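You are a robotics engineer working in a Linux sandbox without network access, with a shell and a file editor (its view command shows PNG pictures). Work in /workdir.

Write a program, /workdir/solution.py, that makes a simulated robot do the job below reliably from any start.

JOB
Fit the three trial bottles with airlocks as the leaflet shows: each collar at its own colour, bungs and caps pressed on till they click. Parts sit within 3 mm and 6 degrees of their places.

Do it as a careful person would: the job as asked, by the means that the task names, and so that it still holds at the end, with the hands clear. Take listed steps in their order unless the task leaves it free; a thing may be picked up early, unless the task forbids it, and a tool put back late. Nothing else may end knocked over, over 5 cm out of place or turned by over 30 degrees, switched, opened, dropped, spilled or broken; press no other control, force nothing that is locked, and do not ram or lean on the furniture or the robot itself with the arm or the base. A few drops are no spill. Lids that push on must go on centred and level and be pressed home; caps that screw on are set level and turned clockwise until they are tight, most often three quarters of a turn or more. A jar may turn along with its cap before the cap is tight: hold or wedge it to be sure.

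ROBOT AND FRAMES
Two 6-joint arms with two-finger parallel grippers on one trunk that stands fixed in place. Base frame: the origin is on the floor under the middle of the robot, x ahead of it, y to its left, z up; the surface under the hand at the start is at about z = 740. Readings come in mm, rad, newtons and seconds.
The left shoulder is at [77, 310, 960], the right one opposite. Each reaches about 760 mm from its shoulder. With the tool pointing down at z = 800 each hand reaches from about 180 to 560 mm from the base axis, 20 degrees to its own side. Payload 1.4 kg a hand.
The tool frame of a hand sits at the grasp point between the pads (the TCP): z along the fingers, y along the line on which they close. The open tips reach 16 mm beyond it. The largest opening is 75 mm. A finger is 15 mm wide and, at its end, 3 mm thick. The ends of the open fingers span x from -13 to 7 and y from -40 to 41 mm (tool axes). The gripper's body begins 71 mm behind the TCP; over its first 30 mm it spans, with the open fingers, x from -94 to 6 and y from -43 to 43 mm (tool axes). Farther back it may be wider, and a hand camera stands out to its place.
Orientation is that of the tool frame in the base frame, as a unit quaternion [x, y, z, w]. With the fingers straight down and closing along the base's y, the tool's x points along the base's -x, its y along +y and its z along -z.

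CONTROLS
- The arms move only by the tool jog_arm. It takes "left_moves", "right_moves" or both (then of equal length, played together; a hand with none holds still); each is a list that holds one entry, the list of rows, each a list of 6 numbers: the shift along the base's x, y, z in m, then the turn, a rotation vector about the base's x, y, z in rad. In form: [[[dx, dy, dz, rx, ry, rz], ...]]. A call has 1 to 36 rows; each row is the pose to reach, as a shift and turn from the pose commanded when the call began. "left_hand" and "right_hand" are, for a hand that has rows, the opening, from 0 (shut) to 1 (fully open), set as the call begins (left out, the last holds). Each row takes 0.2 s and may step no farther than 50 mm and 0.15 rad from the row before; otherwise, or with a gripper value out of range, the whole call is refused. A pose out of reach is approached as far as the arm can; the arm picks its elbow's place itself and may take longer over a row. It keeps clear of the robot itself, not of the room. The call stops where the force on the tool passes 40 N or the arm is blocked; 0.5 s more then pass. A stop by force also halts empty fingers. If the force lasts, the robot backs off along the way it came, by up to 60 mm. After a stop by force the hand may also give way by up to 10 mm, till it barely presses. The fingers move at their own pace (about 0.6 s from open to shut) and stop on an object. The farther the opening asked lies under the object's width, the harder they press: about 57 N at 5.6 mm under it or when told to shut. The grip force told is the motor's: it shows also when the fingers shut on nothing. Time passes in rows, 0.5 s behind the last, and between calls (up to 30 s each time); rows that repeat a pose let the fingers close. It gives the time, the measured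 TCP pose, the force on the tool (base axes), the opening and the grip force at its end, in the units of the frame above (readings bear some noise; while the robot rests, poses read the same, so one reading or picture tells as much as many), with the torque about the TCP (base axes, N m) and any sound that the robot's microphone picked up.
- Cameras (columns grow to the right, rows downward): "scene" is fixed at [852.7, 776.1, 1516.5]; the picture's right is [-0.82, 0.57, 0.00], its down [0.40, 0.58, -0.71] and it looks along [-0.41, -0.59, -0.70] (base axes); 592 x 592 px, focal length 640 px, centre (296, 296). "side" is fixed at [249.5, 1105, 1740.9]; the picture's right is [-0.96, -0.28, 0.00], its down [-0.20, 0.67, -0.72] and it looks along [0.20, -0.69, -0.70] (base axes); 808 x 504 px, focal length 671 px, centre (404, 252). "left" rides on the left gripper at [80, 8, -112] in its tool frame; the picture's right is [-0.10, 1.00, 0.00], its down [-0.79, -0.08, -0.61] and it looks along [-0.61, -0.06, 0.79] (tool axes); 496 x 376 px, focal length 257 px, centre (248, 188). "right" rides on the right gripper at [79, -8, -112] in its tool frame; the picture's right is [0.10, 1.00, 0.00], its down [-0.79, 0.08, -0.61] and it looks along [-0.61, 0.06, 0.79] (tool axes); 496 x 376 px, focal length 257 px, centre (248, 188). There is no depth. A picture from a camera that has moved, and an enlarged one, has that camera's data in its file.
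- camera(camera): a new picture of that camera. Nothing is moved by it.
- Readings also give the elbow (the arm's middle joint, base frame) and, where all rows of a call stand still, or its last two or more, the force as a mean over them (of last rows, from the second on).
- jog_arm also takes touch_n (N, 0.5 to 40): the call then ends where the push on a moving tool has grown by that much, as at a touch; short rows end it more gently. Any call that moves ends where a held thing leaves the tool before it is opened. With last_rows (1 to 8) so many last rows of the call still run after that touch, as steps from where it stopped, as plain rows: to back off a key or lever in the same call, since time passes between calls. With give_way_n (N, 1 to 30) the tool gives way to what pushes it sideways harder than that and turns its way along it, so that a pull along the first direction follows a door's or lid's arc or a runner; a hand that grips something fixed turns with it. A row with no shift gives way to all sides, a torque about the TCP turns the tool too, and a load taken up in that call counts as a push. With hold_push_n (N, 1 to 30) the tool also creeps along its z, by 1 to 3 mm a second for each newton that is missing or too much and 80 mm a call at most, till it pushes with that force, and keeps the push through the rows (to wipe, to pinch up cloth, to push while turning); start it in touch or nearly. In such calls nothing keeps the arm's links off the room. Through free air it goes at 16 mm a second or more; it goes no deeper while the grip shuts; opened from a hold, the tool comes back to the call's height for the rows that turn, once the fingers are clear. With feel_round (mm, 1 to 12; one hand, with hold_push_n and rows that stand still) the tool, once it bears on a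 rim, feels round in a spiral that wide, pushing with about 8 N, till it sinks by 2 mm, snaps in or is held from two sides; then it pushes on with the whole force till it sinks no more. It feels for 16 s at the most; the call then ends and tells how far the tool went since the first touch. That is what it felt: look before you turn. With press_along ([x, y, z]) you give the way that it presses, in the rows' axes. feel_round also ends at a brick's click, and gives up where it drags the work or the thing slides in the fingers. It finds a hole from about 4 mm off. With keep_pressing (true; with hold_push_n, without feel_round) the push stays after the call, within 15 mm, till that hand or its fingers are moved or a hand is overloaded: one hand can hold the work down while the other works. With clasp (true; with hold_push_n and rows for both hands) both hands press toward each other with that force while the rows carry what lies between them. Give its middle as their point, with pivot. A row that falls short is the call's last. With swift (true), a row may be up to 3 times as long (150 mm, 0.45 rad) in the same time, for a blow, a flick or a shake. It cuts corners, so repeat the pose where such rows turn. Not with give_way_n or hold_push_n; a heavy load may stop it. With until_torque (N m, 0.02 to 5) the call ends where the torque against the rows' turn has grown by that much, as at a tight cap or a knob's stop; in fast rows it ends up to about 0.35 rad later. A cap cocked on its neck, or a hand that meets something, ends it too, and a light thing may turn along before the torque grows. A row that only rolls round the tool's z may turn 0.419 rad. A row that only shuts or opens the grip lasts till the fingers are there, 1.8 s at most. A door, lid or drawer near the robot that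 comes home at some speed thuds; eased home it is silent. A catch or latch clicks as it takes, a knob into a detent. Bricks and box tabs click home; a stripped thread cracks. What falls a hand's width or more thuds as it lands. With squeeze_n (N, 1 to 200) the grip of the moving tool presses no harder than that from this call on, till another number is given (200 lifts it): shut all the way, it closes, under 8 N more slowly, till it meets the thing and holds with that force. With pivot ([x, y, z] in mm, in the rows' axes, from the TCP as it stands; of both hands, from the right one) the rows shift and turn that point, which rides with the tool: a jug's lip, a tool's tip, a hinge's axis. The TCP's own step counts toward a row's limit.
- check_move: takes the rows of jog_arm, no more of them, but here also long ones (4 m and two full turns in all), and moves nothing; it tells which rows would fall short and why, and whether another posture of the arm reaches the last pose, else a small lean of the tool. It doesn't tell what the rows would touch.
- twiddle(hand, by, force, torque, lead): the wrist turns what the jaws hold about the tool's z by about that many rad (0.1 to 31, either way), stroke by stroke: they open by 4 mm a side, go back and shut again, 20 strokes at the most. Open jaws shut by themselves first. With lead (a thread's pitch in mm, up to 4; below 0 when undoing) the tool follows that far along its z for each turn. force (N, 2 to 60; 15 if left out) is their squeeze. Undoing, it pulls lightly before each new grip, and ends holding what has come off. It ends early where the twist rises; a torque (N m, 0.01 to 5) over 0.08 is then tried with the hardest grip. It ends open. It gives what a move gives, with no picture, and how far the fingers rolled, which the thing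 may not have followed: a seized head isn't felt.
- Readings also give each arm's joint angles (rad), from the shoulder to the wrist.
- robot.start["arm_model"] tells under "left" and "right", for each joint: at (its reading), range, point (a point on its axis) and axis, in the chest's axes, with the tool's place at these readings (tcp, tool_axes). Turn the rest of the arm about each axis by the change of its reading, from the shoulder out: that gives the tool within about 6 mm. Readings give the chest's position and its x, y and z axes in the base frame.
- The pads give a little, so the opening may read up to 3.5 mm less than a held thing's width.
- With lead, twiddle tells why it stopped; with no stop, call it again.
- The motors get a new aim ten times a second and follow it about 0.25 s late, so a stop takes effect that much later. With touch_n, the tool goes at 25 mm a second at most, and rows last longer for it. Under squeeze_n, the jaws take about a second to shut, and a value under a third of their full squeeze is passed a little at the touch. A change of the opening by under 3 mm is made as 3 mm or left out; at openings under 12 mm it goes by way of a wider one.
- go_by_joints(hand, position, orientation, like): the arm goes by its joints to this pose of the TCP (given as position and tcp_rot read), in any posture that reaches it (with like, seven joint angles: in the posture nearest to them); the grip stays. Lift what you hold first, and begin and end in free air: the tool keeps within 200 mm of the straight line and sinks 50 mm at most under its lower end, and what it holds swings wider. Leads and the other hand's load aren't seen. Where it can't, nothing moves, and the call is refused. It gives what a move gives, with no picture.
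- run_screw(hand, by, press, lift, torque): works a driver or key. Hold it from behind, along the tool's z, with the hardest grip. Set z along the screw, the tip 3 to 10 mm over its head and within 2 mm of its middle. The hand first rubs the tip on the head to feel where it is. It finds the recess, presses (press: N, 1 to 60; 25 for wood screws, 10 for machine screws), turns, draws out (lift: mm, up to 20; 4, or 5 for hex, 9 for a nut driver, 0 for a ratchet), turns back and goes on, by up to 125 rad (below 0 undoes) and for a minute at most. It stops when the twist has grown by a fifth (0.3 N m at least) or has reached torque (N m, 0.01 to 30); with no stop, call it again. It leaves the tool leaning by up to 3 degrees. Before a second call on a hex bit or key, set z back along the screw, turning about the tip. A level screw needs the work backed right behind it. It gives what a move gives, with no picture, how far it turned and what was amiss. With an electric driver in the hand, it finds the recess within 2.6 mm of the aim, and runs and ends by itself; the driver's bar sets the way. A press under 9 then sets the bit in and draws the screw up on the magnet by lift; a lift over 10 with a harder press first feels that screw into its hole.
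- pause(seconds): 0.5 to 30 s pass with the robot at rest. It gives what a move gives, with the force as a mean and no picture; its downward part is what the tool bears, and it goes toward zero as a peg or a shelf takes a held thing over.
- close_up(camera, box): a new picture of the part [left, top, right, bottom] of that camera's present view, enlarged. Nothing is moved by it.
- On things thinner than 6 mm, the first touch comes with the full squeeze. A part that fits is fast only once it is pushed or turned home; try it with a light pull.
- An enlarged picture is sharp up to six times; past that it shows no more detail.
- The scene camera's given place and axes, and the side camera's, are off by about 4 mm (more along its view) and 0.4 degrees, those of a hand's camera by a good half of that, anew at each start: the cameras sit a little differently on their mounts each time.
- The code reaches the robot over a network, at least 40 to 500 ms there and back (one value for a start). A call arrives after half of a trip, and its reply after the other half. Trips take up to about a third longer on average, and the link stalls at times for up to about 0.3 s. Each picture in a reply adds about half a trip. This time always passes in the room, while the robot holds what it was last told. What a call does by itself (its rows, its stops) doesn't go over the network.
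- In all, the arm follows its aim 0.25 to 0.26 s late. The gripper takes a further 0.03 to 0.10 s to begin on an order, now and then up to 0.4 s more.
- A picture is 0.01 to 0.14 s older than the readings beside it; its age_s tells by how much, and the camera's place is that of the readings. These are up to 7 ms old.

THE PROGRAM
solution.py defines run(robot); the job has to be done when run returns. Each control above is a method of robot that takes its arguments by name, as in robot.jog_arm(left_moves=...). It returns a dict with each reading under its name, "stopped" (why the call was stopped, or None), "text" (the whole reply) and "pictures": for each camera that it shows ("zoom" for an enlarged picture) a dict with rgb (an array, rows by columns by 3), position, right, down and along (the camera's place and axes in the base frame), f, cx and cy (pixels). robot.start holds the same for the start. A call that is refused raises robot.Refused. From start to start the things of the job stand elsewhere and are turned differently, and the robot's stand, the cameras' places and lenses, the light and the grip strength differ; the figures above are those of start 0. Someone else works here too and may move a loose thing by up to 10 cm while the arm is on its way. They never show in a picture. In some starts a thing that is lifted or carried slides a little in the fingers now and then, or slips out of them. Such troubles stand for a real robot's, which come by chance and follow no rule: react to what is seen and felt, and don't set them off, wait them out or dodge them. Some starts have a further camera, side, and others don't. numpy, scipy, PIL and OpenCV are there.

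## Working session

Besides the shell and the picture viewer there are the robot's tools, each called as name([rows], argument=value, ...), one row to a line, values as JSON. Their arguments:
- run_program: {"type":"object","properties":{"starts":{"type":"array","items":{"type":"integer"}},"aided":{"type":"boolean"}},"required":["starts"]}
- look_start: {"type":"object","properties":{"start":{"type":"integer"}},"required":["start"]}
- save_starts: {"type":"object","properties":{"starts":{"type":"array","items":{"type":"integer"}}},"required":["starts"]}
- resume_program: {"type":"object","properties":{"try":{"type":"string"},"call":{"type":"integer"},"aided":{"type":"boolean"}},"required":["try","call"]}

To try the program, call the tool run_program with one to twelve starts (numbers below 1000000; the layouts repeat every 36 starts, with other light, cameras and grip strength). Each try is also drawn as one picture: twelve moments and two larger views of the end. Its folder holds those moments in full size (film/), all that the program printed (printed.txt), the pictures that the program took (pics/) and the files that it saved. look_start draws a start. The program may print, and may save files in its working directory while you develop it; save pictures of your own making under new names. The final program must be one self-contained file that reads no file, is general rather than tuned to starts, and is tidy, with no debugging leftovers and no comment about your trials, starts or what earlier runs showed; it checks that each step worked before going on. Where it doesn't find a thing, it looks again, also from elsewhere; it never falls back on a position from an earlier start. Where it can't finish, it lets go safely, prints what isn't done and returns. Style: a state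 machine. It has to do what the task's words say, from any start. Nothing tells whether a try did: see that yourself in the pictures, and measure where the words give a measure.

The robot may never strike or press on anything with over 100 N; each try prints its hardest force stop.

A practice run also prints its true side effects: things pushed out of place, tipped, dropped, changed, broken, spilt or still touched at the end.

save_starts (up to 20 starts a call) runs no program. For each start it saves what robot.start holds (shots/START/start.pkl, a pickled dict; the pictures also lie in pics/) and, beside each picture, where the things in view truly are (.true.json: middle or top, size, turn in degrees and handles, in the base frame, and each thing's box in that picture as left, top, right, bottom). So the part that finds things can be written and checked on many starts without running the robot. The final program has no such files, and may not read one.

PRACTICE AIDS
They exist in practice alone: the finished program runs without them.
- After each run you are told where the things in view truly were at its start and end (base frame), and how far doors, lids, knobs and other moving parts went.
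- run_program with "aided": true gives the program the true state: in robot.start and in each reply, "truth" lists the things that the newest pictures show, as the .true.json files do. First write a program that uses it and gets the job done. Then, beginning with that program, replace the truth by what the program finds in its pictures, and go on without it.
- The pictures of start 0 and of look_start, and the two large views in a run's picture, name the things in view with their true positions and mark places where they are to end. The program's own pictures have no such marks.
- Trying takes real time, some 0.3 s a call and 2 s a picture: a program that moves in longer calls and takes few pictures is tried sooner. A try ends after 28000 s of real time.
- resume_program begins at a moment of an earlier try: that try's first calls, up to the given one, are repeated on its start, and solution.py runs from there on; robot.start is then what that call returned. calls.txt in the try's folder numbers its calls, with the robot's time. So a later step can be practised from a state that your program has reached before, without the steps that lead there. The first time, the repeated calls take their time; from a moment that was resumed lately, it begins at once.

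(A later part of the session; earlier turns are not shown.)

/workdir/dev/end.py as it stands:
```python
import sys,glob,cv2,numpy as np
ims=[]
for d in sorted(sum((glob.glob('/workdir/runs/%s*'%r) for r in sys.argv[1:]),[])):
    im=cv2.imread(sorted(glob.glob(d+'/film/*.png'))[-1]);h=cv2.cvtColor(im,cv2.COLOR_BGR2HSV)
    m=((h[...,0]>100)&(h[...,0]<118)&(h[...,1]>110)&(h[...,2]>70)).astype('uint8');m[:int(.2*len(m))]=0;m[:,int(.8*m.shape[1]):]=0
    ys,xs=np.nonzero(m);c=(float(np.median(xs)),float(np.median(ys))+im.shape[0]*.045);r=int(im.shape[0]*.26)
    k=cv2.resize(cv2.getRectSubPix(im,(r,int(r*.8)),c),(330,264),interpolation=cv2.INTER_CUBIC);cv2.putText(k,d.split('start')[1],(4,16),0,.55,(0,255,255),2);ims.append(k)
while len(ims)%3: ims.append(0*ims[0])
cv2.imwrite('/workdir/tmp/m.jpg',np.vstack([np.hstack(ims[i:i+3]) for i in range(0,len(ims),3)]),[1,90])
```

View /workdir/tmp/m.jpg

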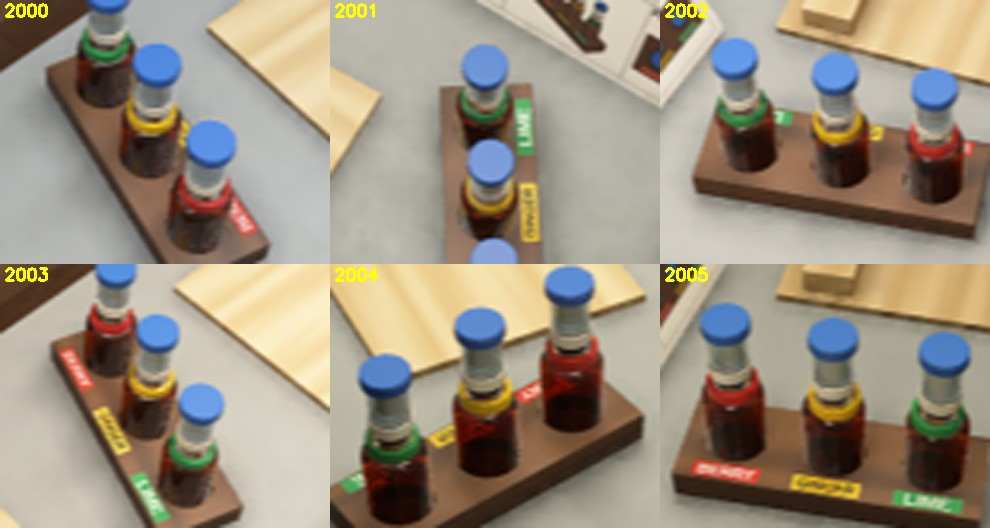

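run_program(starts=[2006,2007,2008,2009,2010,2011], aided=false)

```text
start 2006: the program ran to its end; ended at 1600 s after 759 calls; force stops 0; side effects: none; picture: runs/051_start2006/film.png
truly, at the start (base frame, mm): trial bottle stand middle [402.0, 113.0, 755.0], turned -172.0 degrees; amber bottle middle [516.0, 451.0, 800.0], turned -164.0 degrees; red collar middle [383.0, 369.0, 755.0], turned -103.0 degrees; airlock body middle [586.0, -99.0, 755.0], turned -94.0 degrees; airlock bell middle [445.0, -210.0, 763.0], turned -57.0 degrees; amber bottle middle [537.0, 341.0, 790.0], turned 156.0 degrees; yellow collar middle [365.0, 291.0, 755.0], turned -103.0 degrees; airlock body middle [592.0, -165.0, 756.0], turned -84.0 degrees; airlock bell middle [395.0, -223.0, 763.0], turned 28.0 degrees; amber bottle middle [449.0, 328.0, 800.0], turned 38.0 degrees; green collar middle [411.0, 488.0, 755.0], turned 163.0 degrees; airlock body middle [247.0, -73.0, 771.0], turned -123.0 degrees; airlock bell middle [329.0, -34.0, 750.0], turned -173.0 degrees; bung middle [332.0, 496.0, 762.0], turned 126.0 degrees; airlock cap middle [278.0, -135.0, 752.0], turned -165.0 degrees; bung middle [291.0, 418.0, 762.0], turned 75.0 degrees
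truly, at the end (base frame, mm): trial bottle stand middle [402.0, 113.0, 755.0], turned -172.0 degrees; amber bottle middle [402.0, 110.0, 800.0], turned 143.0 degrees; red collar middle [486.0, 119.0, 835.0], turned -126.0 degrees; airlock body middle [318.0, 98.0, 872.0], turned -90.0 degrees; airlock bell middle [403.0, 110.0, 882.0], turned -5.0 degrees; amber bottle middle [486.0, 120.0, 800.0], turned 133.0 degrees; yellow collar middle [401.0, 110.0, 835.0], turned 158.0 degrees; airlock body middle [486.0, 120.0, 872.0], turned -64.0 degrees; airlock bell middle [319.0, 98.0, 882.0], turned 64.0 degrees; amber bottle middle [318.0, 98.0, 800.0], turned 16.0 degrees; green collar middle [319.0, 98.0, 835.0], turned 34.0 degrees; airlock body middle [402.0, 110.0, 872.0], turned -86.0 degrees; airlock bell middle [487.0, 121.0, 882.0], turned -161.0 degrees; bung middle [318.0, 98.0, 850.0], turned 41.0 degrees; airlock cap middle [402.0, 110.0, 901.0], turned -46.0 degrees; bung middle [402.0, 110.0, 850.0], turned -23.0 degrees
Trying again: the bottle is not where it was.

start 2007: the program ran to its end; ended at 1758 s after 787 calls; force stops 1, the hardest at 40 N; side effects: none; picture: runs/051_start2007/film.png
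truly, at the start (base frame, mm): trial bottle stand middle [502.0, 170.0, 755.0], turned -174.0 degrees; amber bottle middle [616.0, 596.0, 800.0], turned -12.0 degrees; red collar middle [522.0, 490.0, 755.0], turned -95.0 degrees; airlock body middle [436.0, -113.0, 765.0], turned 175.0 degrees; airlock bell middle [530.0, 59.0, 763.0], turned -34.0 degrees; amber bottle middle [619.0, 458.0, 800.0], turned -59.0 degrees; yellow collar middle [488.0, 366.0, 753.0], turned 178.0 degrees; airlock body middle [667.0, -17.0, 771.0], turned -86.0 degrees; airlock bell middle [324.0, -138.0, 750.0], turned 130.0 degrees; amber bottle middle [694.0, 373.0, 765.0], turned -102.0 degrees; green collar middle [541.0, 607.0, 755.0], turned 110.0 degrees; airlock body middle [622.0, -172.0, 771.0], turned 130.0 degrees; airlock bell middle [641.0, -96.0, 750.0], turned -95.0 degrees; bung middle [339.0, 546.0, 752.0], turned 177.0 degrees; airlock cap middle [443.0, 54.0, 755.0], turned 133.0 degrees; bung middle [449.0, 447.0, 762.0], turned -143.0 degrees
truly, at the end (base frame, mm): trial bottle stand middle [502.0, 170.0, 755.0], turned -174.0 degrees; amber bottle middle [587.0, 176.0, 800.0], turned -65.0 degrees; red collar middle [586.0, 176.0, 835.0], turned -139.0 degrees; airlock body middle [587.0, 176.0, 872.0], turned 111.0 degrees; airlock bell middle [421.0, 157.0, 882.0], turned -44.0 degrees; amber bottle middle [421.0, 156.0, 800.0], turned -99.0 degrees; yellow collar middle [503.0, 165.0, 835.0], turned -140.0 degrees; airlock body middle [503.0, 166.0, 872.0], turned -31.0 degrees; airlock bell middle [588.0, 177.0, 882.0], turned 141.0 degrees; amber bottle middle [503.0, 166.0, 800.0], turned -36.0 degrees; green collar middle [421.0, 155.0, 835.0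], turned 21.0 degrees; airlock body middle [421.0, 157.0, 872.0], turned 164.0 degrees; airlock bell middle [503.0, 166.0, 882.0], turned -29.0 degrees; bung middle [503.0, 166.0, 850.0], turned 112.0 degrees; airlock cap middle [587.0, 176.0, 901.0], turned 153.0 degrees; bung middle [587.0, 176.0, 850.0], turned -168.0 degrees

start 2008: the program ran to its end; ended at 1325 s after 774 calls; force stops 0; side effects: none; picture: runs/051_start2008/film.png
truly, at the start (base frame, mm): trial bottle stand middle [481.0, 199.0, 755.0], turned 21.0 degrees; amber bottle middle [582.0, 608.0, 800.0], turned 67.0 degrees; red collar middle [483.0, 524.0, 755.0], turned -55.0 degrees; airlock body middle [449.0, 83.0, 755.0], turned -104.0 degrees; airlock bell middle [572.0, -16.0, 763.0], turned 61.0 degrees; amber bottle middle [661.0, 511.0, 765.0], turned 90.0 degrees; yellow collar middle [462.0, 433.0, 755.0], turned -89.0 degrees; airlock body middle [314.0, -112.0, 771.0], turned -110.0 degrees; airlock bell middle [491.0, -72.0, 763.0], turned -98.0 degrees; amber bottle middle [560.0, 414.0, 800.0], turned -166.0 degrees; green collar middle [457.0, 593.0, 755.0], turned -89.0 degrees; airlock body middle [293.0, 62.0, 771.0], turned 28.0 degrees; airlock bell middle [620.0, -3.0, 753.0], turned 45.0 degrees; bung middle [346.0, 618.0, 762.0], turned -161.0 degrees; airlock cap middle [412.0, 2.0, 755.0], turned -163.0 degrees; bung middle [405.0, 533.0, 762.0], turned -3.0 degrees
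truly, at the end (base frame, mm): trial bottle stand middle [481.0, 199.0, 755.0], turned 21.0 degrees; amber bottle middle [557.0, 233.0, 800.0], turned 27.0 degrees; red collar middle [400.0, 172.0, 835.0], turned 130.0 degrees; airlock body middle [558.0, 233.0, 872.0], turned 53.0 degrees; airlock bell middle [479.0, 202.0, 882.0], turned 50.0 degrees; amber bottle middle [479.0, 202.0, 800.0], turned 35.0 degrees; yellow collar middle [479.0, 201.0, 835.0], turned 140.0 degrees; airlock body middle [479.0, 202.0, 872.0], turned 2.0 degrees; airlock bell middle [399.0, 173.0, 882.0], turned -125.0 degrees; amber bottle middle [400.0, 173.0, 800.0], turned 153.0 degrees; green collar middle [558.0, 234.0, 835.0], turned -127.0 degrees; airlock body middle [400.0, 173.0, 872.0], turned 48.0 degrees; airlock bell middle [558.0, 234.0, 882.0], turned 32.0 degrees; bung middle [400.0, 173.0, 850.0], turned 129.0 degrees; airlock cap middle [479.0, 202.0, 901.0], turned -112.0 degrees; bung middle [479.0, 202.0, 850.0], turned -43.0 degrees
Trying again: the body is not where it was.

start 2009: the program ran to its end; ended at 1617 s after 803 calls; force stops 0; side effects: none; picture: runs/051_start2009/film.png
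truly, at the start (base frame, mm): trial bottle stand middle [372.0, 260.0, 755.0], turned 122.0 degrees; amber bottle middle [606.0, 630.0, 765.0], turned -86.0 degrees; red collar middle [419.0, 546.0, 755.0], turned -87.0 degrees; airlock body middle [612.0, 74.0, 755.0], turned -88.0 degrees; airlock bell middle [571.0, -112.0, 753.0], turned -128.0 degrees; amber bottle middle [504.0, 550.0, 800.0], turned -87.0 degrees; yellow collar middle [442.0, 462.0, 755.0], turned 103.0 degrees; airlock body middle [406.0, 32.0, 765.0], turned 91.0 degrees; airlock bell middle [551.0, -36.0, 753.0], turned -79.0 degrees; amber bottle middle [508.0, 468.0, 800.0], turned -87.0 degrees; green collar middle [450.0, 635.0, 755.0], turned 0.0 degrees; airlock body middle [407.0, -93.0, 781.0], turned -4.0 degrees; airlock bell middle [263.0, 25.0, 753.0], turned -37.0 degrees; bung middle [299.0, 681.0, 754.0], turned -22.0 degrees; airlock cap middle [315.0, 75.0, 755.0], turned -70.0 degrees; bung middle [244.0, 595.0, 752.0], turned 149.0 degrees
truly, at the end (base frame, mm): trial bottle stand middle [372.0, 260.0, 755.0], turned 122.0 degrees; amber bottle middle [369.0, 258.0, 800.0], turned -48.0 degrees; red collar middle [415.0, 186.0, 835.0], turned -100.0 degrees; airlock body middle [368.0, 258.0, 872.0], turned 9.0 degrees; airlock bell middle [324.0, 328.0, 882.0], turned -80.0 degrees; amber bottle middle [324.0, 329.0, 800.0], turned -105.0 degrees; yellow collar middle [370.0, 258.0, 835.0], turned 76.0 degrees; airlock body middle [324.0, 329.0, 872.0], turned 59.0 degrees; airlock bell middle [414.0, 188.0, 882.0], turned -92.0 degrees; amber bottle middle [415.0, 187.0, 800.0], turned -115.0 degrees; green collar middle [324.0, 330.0, 835.0], turned 78.0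 degrees; airlock body middle [415.0, 187.0, 872.0], turned 28.0 degrees; airlock bell middle [367.0, 258.0, 882.0], turned 23.0 degrees; bung middle [415.0, 187.0, 850.0], turned -105.0 degrees; airlock cap middle [368.0, 258.0, 901.0], turned 36.0 degrees; bung middle [324.0, 329.0, 850.0], turned -26.0 degrees
Trying again: the bung is not where it was.
Trying again: the body slipped out of the grip.

start 2010: the program ran to its end; ended at 1510 s after 743 calls; force stops 0; side effects: none; picture: runs/051_start2010/film.png
truly, at the start (base frame, mm): trial bottle stand middle [427.0, 286.0, 755.0], turned 150.0 degrees; amber bottle middle [589.0, 730.0, 765.0], turned -36.0 degrees; red collar middle [403.0, 545.0, 755.0], turned -90.0 degrees; airlock body middle [490.0, -143.0, 771.0], turned -115.0 degrees; airlock bell middle [423.0, -142.0, 753.0], turned 36.0 degrees; amber bottle middle [562.0, 525.0, 790.0], turned 119.0 degrees; yellow collar middle [403.0, 465.0, 755.0], turned -90.0 degrees; airlock body middle [407.0, -33.0, 765.0], turned 88.0 degrees; airlock bell middle [568.0, 20.0, 753.0], turned 146.0 degrees; amber bottle middle [488.0, 463.0, 800.0], turned -90.0 degrees; green collar middle [454.0, 628.0, 755.0], turned -158.0 degrees; airlock body middle [288.0, -82.0, 781.0], turned 180.0 degrees; airlock bell middle [519.0, -22.0, 763.0], turned -34.0 degrees; bung middle [310.0, 660.0, 762.0], turned -37.0 degrees; airlock cap middle [360.0, -1.0, 755.0], turned -25.0 degrees; bung middle [307.0, 601.0, 762.0], turned 81.0 degrees
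truly, at the end (base frame, mm): trial bottle stand middle [427.0, 286.0, 755.0], turned 150.0 degrees; amber bottle middle [351.0, 324.0, 800.0], turned -101.0 degrees; red collar middle [499.0, 240.0, 835.0], turned -136.0 degrees; airlock body middle [425.0, 282.0, 872.0], turned -48.0 degrees; airlock bell middle [424.0, 281.0, 882.0], turned 53.0 degrees; amber bottle middle [498.0, 240.0, 800.0], turned 67.0 degrees; yellow collar middle [426.0, 282.0, 835.0], turned 150.0 degrees; airlock body middle [498.0, 240.0, 872.0], turned -84.0 degrees; airlock bell middle [499.0, 240.0, 882.0], turned -178.0 degrees; amber bottle middle [425.0, 282.0, 800.0], turned -119.0 degrees; green collar middle [352.0, 323.0, 835.0], turned 51.0 degrees; airlock body middle [351.0, 324.0, 872.0], turned -120.0 degrees; airlock bell middle [350.0, 324.0, 882.0], turned -34.0 degrees; bung middle [351.0, 324.0, 850.0], turned -83.0 degrees; airlock cap middle [351.0, 324.0, 901.0], turned -70.0 degrees; bung middle [425.0, 282.0, 850.0], turned 19.0 degrees
Trying again: the bottle is not where it was.

start 2011: the program ran to its end; ended at 1433 s after 808 calls; force stops 0; side effects: none; picture: runs/051_start2011/film.png
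truly, at the start (base frame, mm): trial bottle stand middle [527.0, 59.0, 755.0], turned -159.0 degrees; amber bottle middle [569.0, 489.0, 800.0], turned 21.0 degrees; red collar middle [472.0, 400.0, 755.0], turned -90.0 degrees; airlock body middle [674.0, -208.0, 781.0], turned -163.0 degrees; airlock bell middle [451.0, -44.0, 750.0], turned -164.0 degrees; amber bottle middle [547.0, 345.0, 800.0], turned 13.0 degrees; yellow collar middle [471.0, 320.0, 755.0], turned -90.0 degrees; airlock body middle [719.0, -127.0, 755.0], turned -88.0 degrees; airlock bell middle [551.0, -283.0, 763.0], turned -112.0 degrees; amber bottle middle [679.0, 312.0, 782.0], turned -27.0 degrees; green collar middle [485.0, 469.0, 755.0], turned -76.0 degrees; airlock body middle [412.0, -235.0, 771.0], turned 120.0 degrees; airlock bell middle [566.0, -74.0, 763.0], turned 43.0 degrees; bung middle [333.0, 512.0, 754.0], turned -26.0 degrees; airlock cap middle [506.0, -117.0, 755.0], turned 128.0 degrees; bung middle [353.0, 342.0, 762.0], turned -53.0 degrees
truly, at the end (base frame, mm): trial bottle stand middle [527.0, 59.0, 755.0], turned -159.0 degrees; amber bottle middle [530.0, 55.0, 800.0], turned -20.0 degrees; red collar middle [608.0, 84.0, 835.0], turned -55.0 degrees; airlock body middle [530.0, 55.0, 872.0], turned -139.0 degrees; airlock bell middle [608.0, 84.0, 882.0], turned 140.0 degrees; amber bottle middle [450.0, 26.0, 800.0], turned -27.0 degrees; yellow collar middle [530.0, 54.0, 835.0], turned -114.0 degrees; airlock body middle [608.0, 84.0, 872.0], turned -83.0 degrees; airlock bell middle [450.0, 27.0, 882.0], turned -79.0 degrees; amber bottle middle [608.0, 84.0, 800.0], turned -81.0 degrees; green collar middle [451.0, 25.0, 835.0], turned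 -145.0 degrees; airlock body middle [450.0, 26.0, 872.0], turned 140.0 degrees; airlock bell middle [530.0, 55.0, 882.0], turned 73.0 degrees; bung middle [608.0, 84.0, 850.0], turned 77.0 degrees; airlock cap middle [530.0, 55.0, 901.0], turned 132.0 degrees; bung middle [450.0, 26.0, 850.0], turned -124.0 degrees
```

```bash
cd /workdir; cmp solution.py tmp/v50.py && echo same; wc -l solution.py; python3 dev/end.py 051; ls -la tmp/m.jpg; ls
```

```text
same
2642 solution.py
-rw-r--r-- 1 agent agent 81601 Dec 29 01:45 tmp/m.jpg
dev
pics
runs
shots
solution.py
src
start0
tmp
```

View /workdir/tmp/m.jpg

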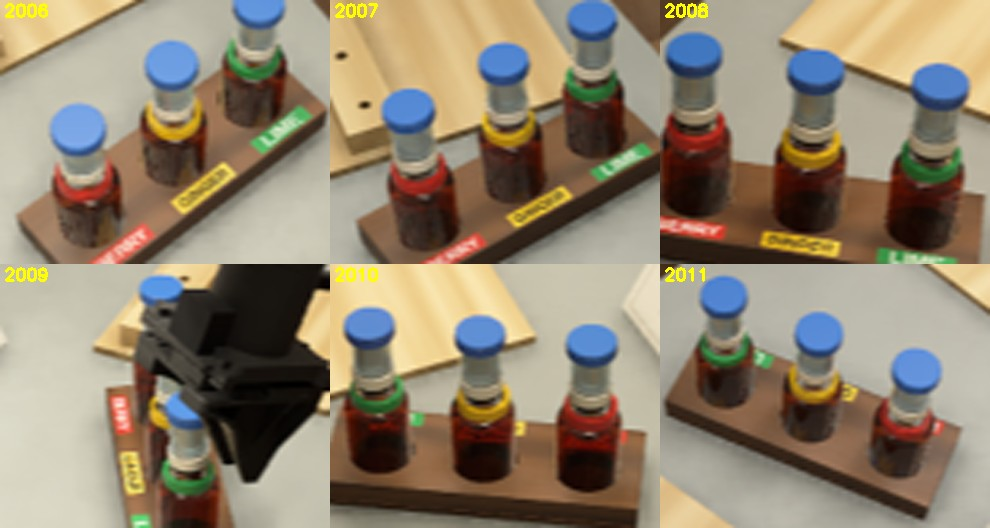

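```bash
cd /workdir; cat dev/end.py; ls runs | tail -15; ls runs/*051* | head -40; for d in runs/*051*2009* runs/051*/*2009*; do echo $d; ls $d $d/film 2>/dev/null; done
```

```text
import sys,glob,cv2,numpy as np
ims=[]
for d in sorted(sum((glob.glob('/workdir/runs/%s*'%r) for r in sys.argv[1:]),[])):
    im=cv2.imread(sorted(glob.glob(d+'/film/*.png'))[-1]);h=cv2.cvtColor(im,cv2.COLOR_BGR2HSV)
    m=((h[...,0]>100)&(h[...,0]<118)&(h[...,1]>110)&(h[...,2]>70)).astype('uint8');m[:int(.2*len(m))]=0;m[:,int(.8*m.shape[1]):]=0
    ys,xs=np.nonzero(m);c=(float(np.median(xs)),float(np.median(ys))+im.shape[0]*.045);r=int(im.shape[0]*.26)
    k=cv2.resize(cv2.getRectSubPix(im,(r,int(r*.8)),c),(330,264),interpolation=cv2.INTER_CUBIC);cv2.putText(k,d.split('start')[1],(4,16),0,.55,(0,255,255),2);ims.append(k)
while len(ims)%3: ims.append(0*ims[0])
cv2.imwrite('/workdir/tmp/m.jpg',np.vstack([np.hstack(ims[i:i+3]) for i in range(0,len(ims),3)]),[1,90])
049_start76
049_start77
049_start82
050_start2000
050_start2001
050_start2002
050_start2003
050_start2004
050_start2005
051_start2006
051_start2007
051_start2008
051_start2009
051_start2010
051_start2011
runs/051_start2006:
calls.txt
film
film.png
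pics
printed.txt
solution.py

runs/051_start2007:
calls.txt
film
film.png
pics
printed.txt
solution.py

runs/051_start2008:
calls.txt
film
film.png
pics
printed.txt
solution.py

runs/051_start2009:
calls.txt
film
film.png
pics
printed.txt
solution.py

runs/051_start2010:
calls.txt
film
film.png
pics
printed.txt
solution.py

runs/051_start2009
runs/051_start2009:
calls.txt
film
film.png
pics
printed.txt
solution.py

runs/051_start2009/film:
00_0s.png
01_49s.png
02_100s.png
03_156s.png
04_250s.png
05_365s.png
06_568s.png
07_798s.png
08_1034s.png
09_1211s.png
10_1417s.png
11_1617s.png
runs/051*/*2009*
```

View /workdir/runs/051_start2009/film.png

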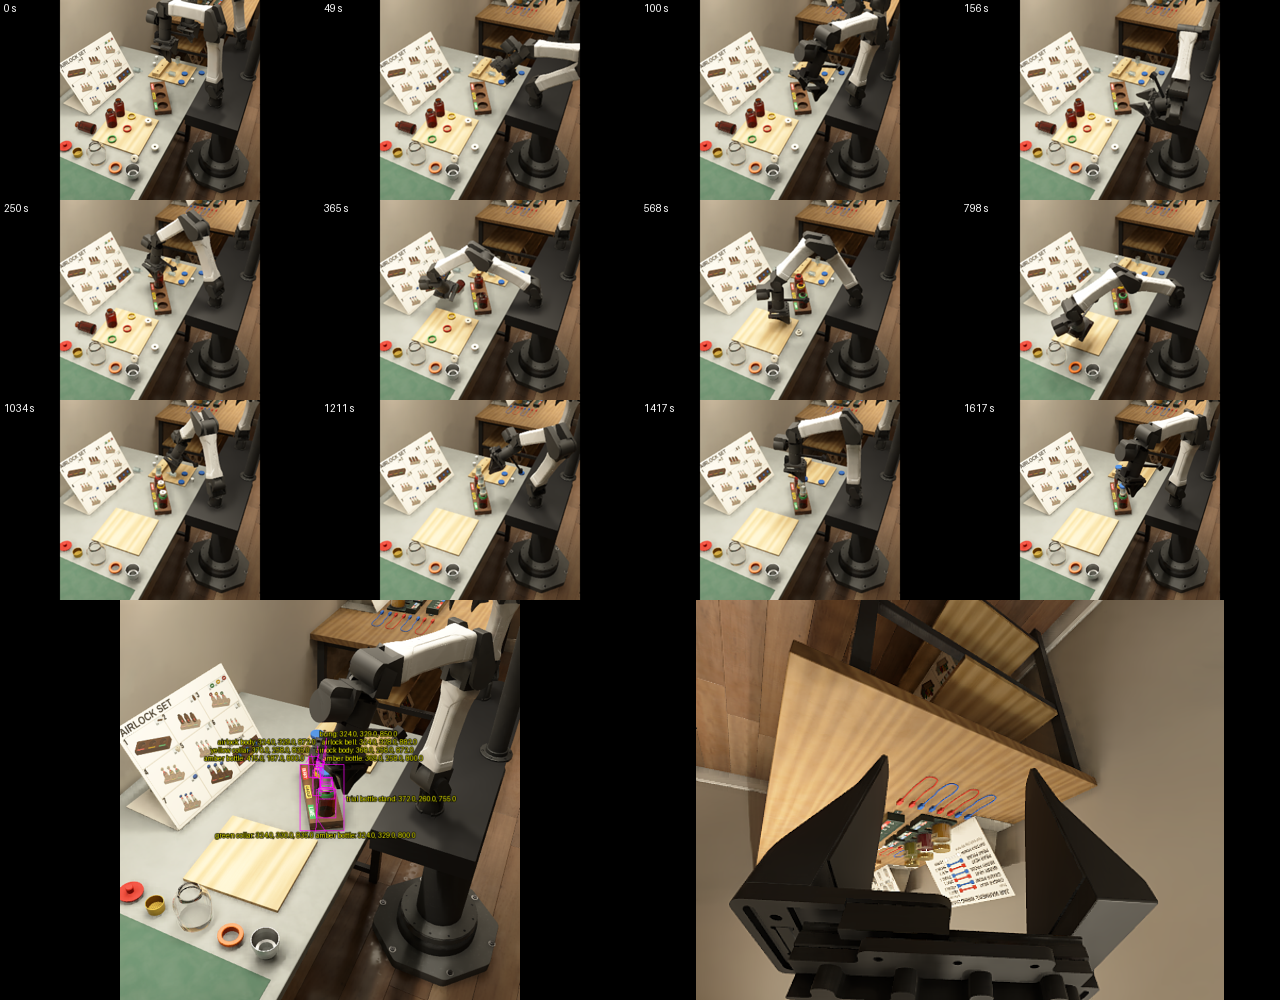

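```bash
cd /workdir; for d in runs/050_* runs/051_*; do echo "== $d"; cmp $d/solution.py solution.py; cat $d/printed.txt | cut -c1-200 | head -40; done; ls runs/051_start2009/pics | tail
```

```text
== runs/050_start2000
== runs/050_start2001
== runs/050_start2002
Trying again: the bung is not where it was.
Trying again: the body would not go in.
Trying again: the body is not where it was.
Trying again: the bell sits badly in the grip.
== runs/050_start2003
== runs/050_start2004
== runs/050_start2005
Trying again: the bottle slipped out of the grip.
Trying again: the bottle is not in the grip.
Trying again: the bottle slipped out of the grip.
Trying again: the bung sits badly in the grip.
== runs/051_start2006
Trying again: the bottle is not where it was.
== runs/051_start2007
== runs/051_start2008
Trying again: the body is not where it was.
== runs/051_start2009
Trying again: the bung is not where it was.
Trying again: the body slipped out of the grip.
== runs/051_start2010
Trying again: the bottle is not where it was.
== runs/051_start2011
841_zoom.json
841_zoom.png
843_zoom.json
843_zoom.png
844_zoom.json
844_zoom.png
851_zoom.json
851_zoom.png
852_zoom.json
852_zoom.png
```

```bash
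cd /workdir; tail -25 runs/051_start2009/calls.txt | cut -c1-220; python3 - <<'E'
import glob,cv2,numpy as np,re
fs=sorted(glob.glob('runs/051_start2009/pics/*.png'),key=lambda f:int(re.findall(r'(\d+)_[a-z]+\.png',f)[0]))[-12:]
ims=[]
for f in fs:
    im=cv2.imread(f);s=min(400/im.shape[1],320/im.shape[0]);im=cv2.resize(im,None,fx=s,fy=s,interpolation=cv2.INTER_AREA)
    k=np.zeros((320,400,3),'uint8');k[:im.shape[0],:im.shape[1]]=im;cv2.putText(k,f.split('/')[-1],(4,16),0,.5,(0,255,255),1);ims.append(k)
while len(ims)%4: ims.append(0*ims[0])
cv2.imwrite('tmp/m2.jpg',np.vstack([np.hstack(ims[i:i+4]) for i in range(0,len(ims),4)]),[1,88])
E
```

```text
779 1571.3 s jog_arm
780 1578.0 s jog_arm
781 1578.2 s close_up
782 1578.5 s close_up
783 1578.8 s close_up
784 1583.6 s jog_arm
785 1583.8 s close_up
786 1584.2 s close_up
787 1587.5 s jog_arm
788 1587.7 s close_up
789 1588.0 s close_up
790 1590.8 s jog_arm
791 1591.9 s jog_arm
792 1594.0 s jog_arm
793 1600.6 s jog_arm
794 1602.3 s jog_arm
795 1603.5 s jog_arm
796 1603.7 s close_up
797 1604.0 s close_up
798 1607.6 s jog_arm
799 1609.4 s jog_arm
800 1610.5 s jog_arm
801 1611.6 s jog_arm
802 1614.3 s jog_arm
803 1617.1 s jog_arm
```

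View /workdir/tmp/m2.jpg

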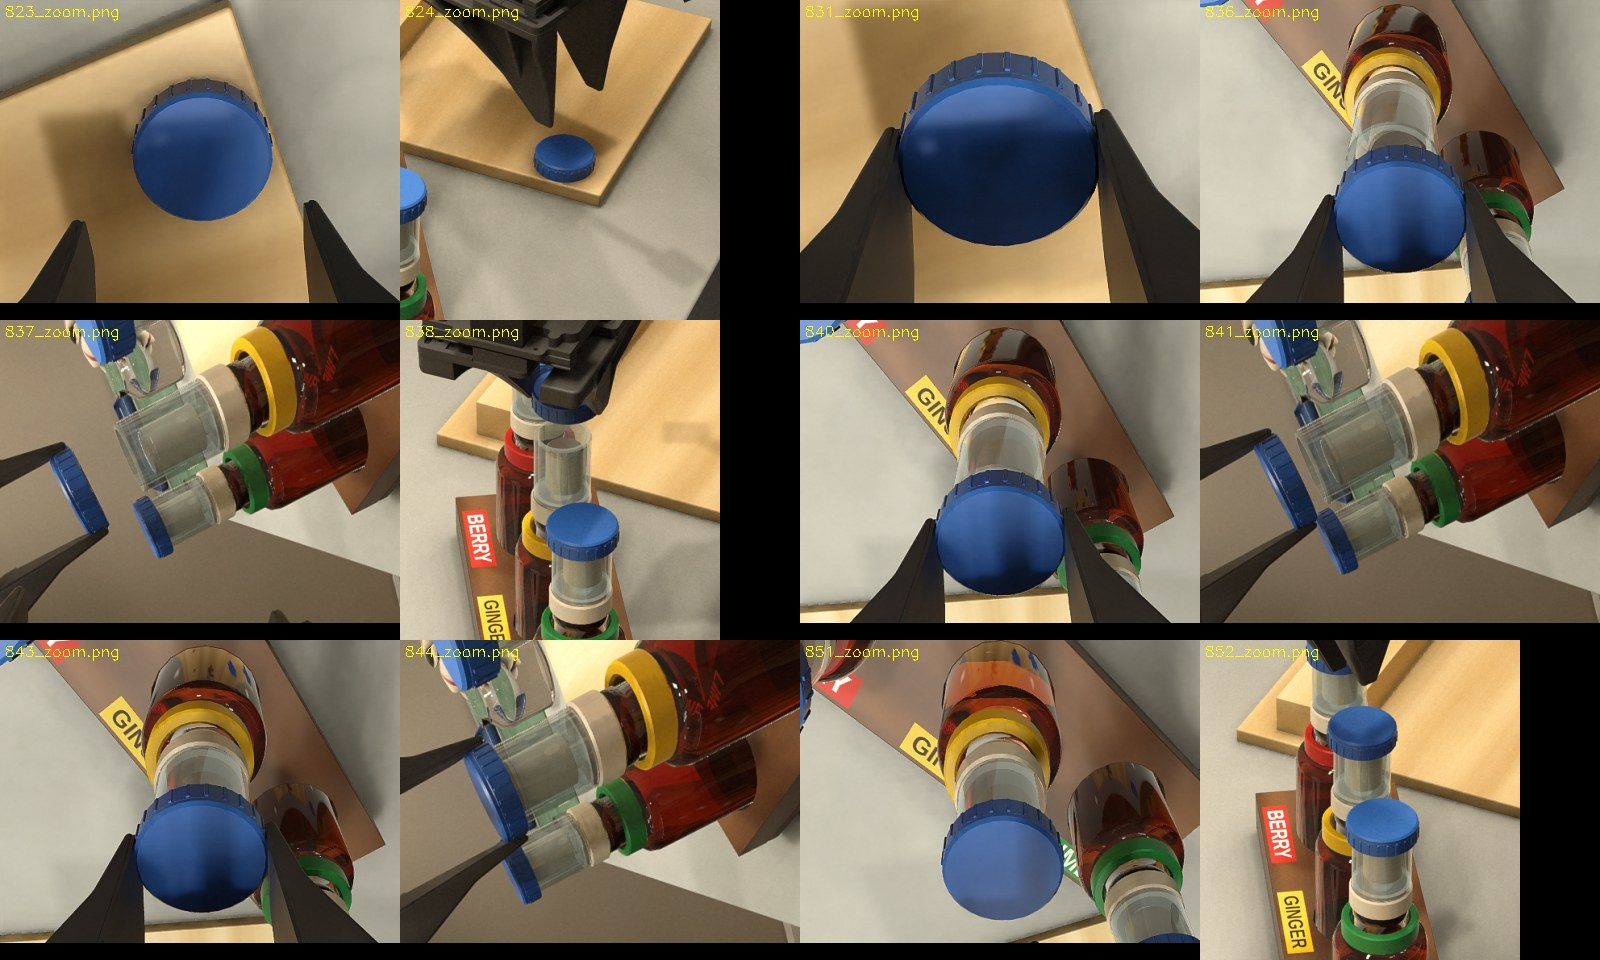

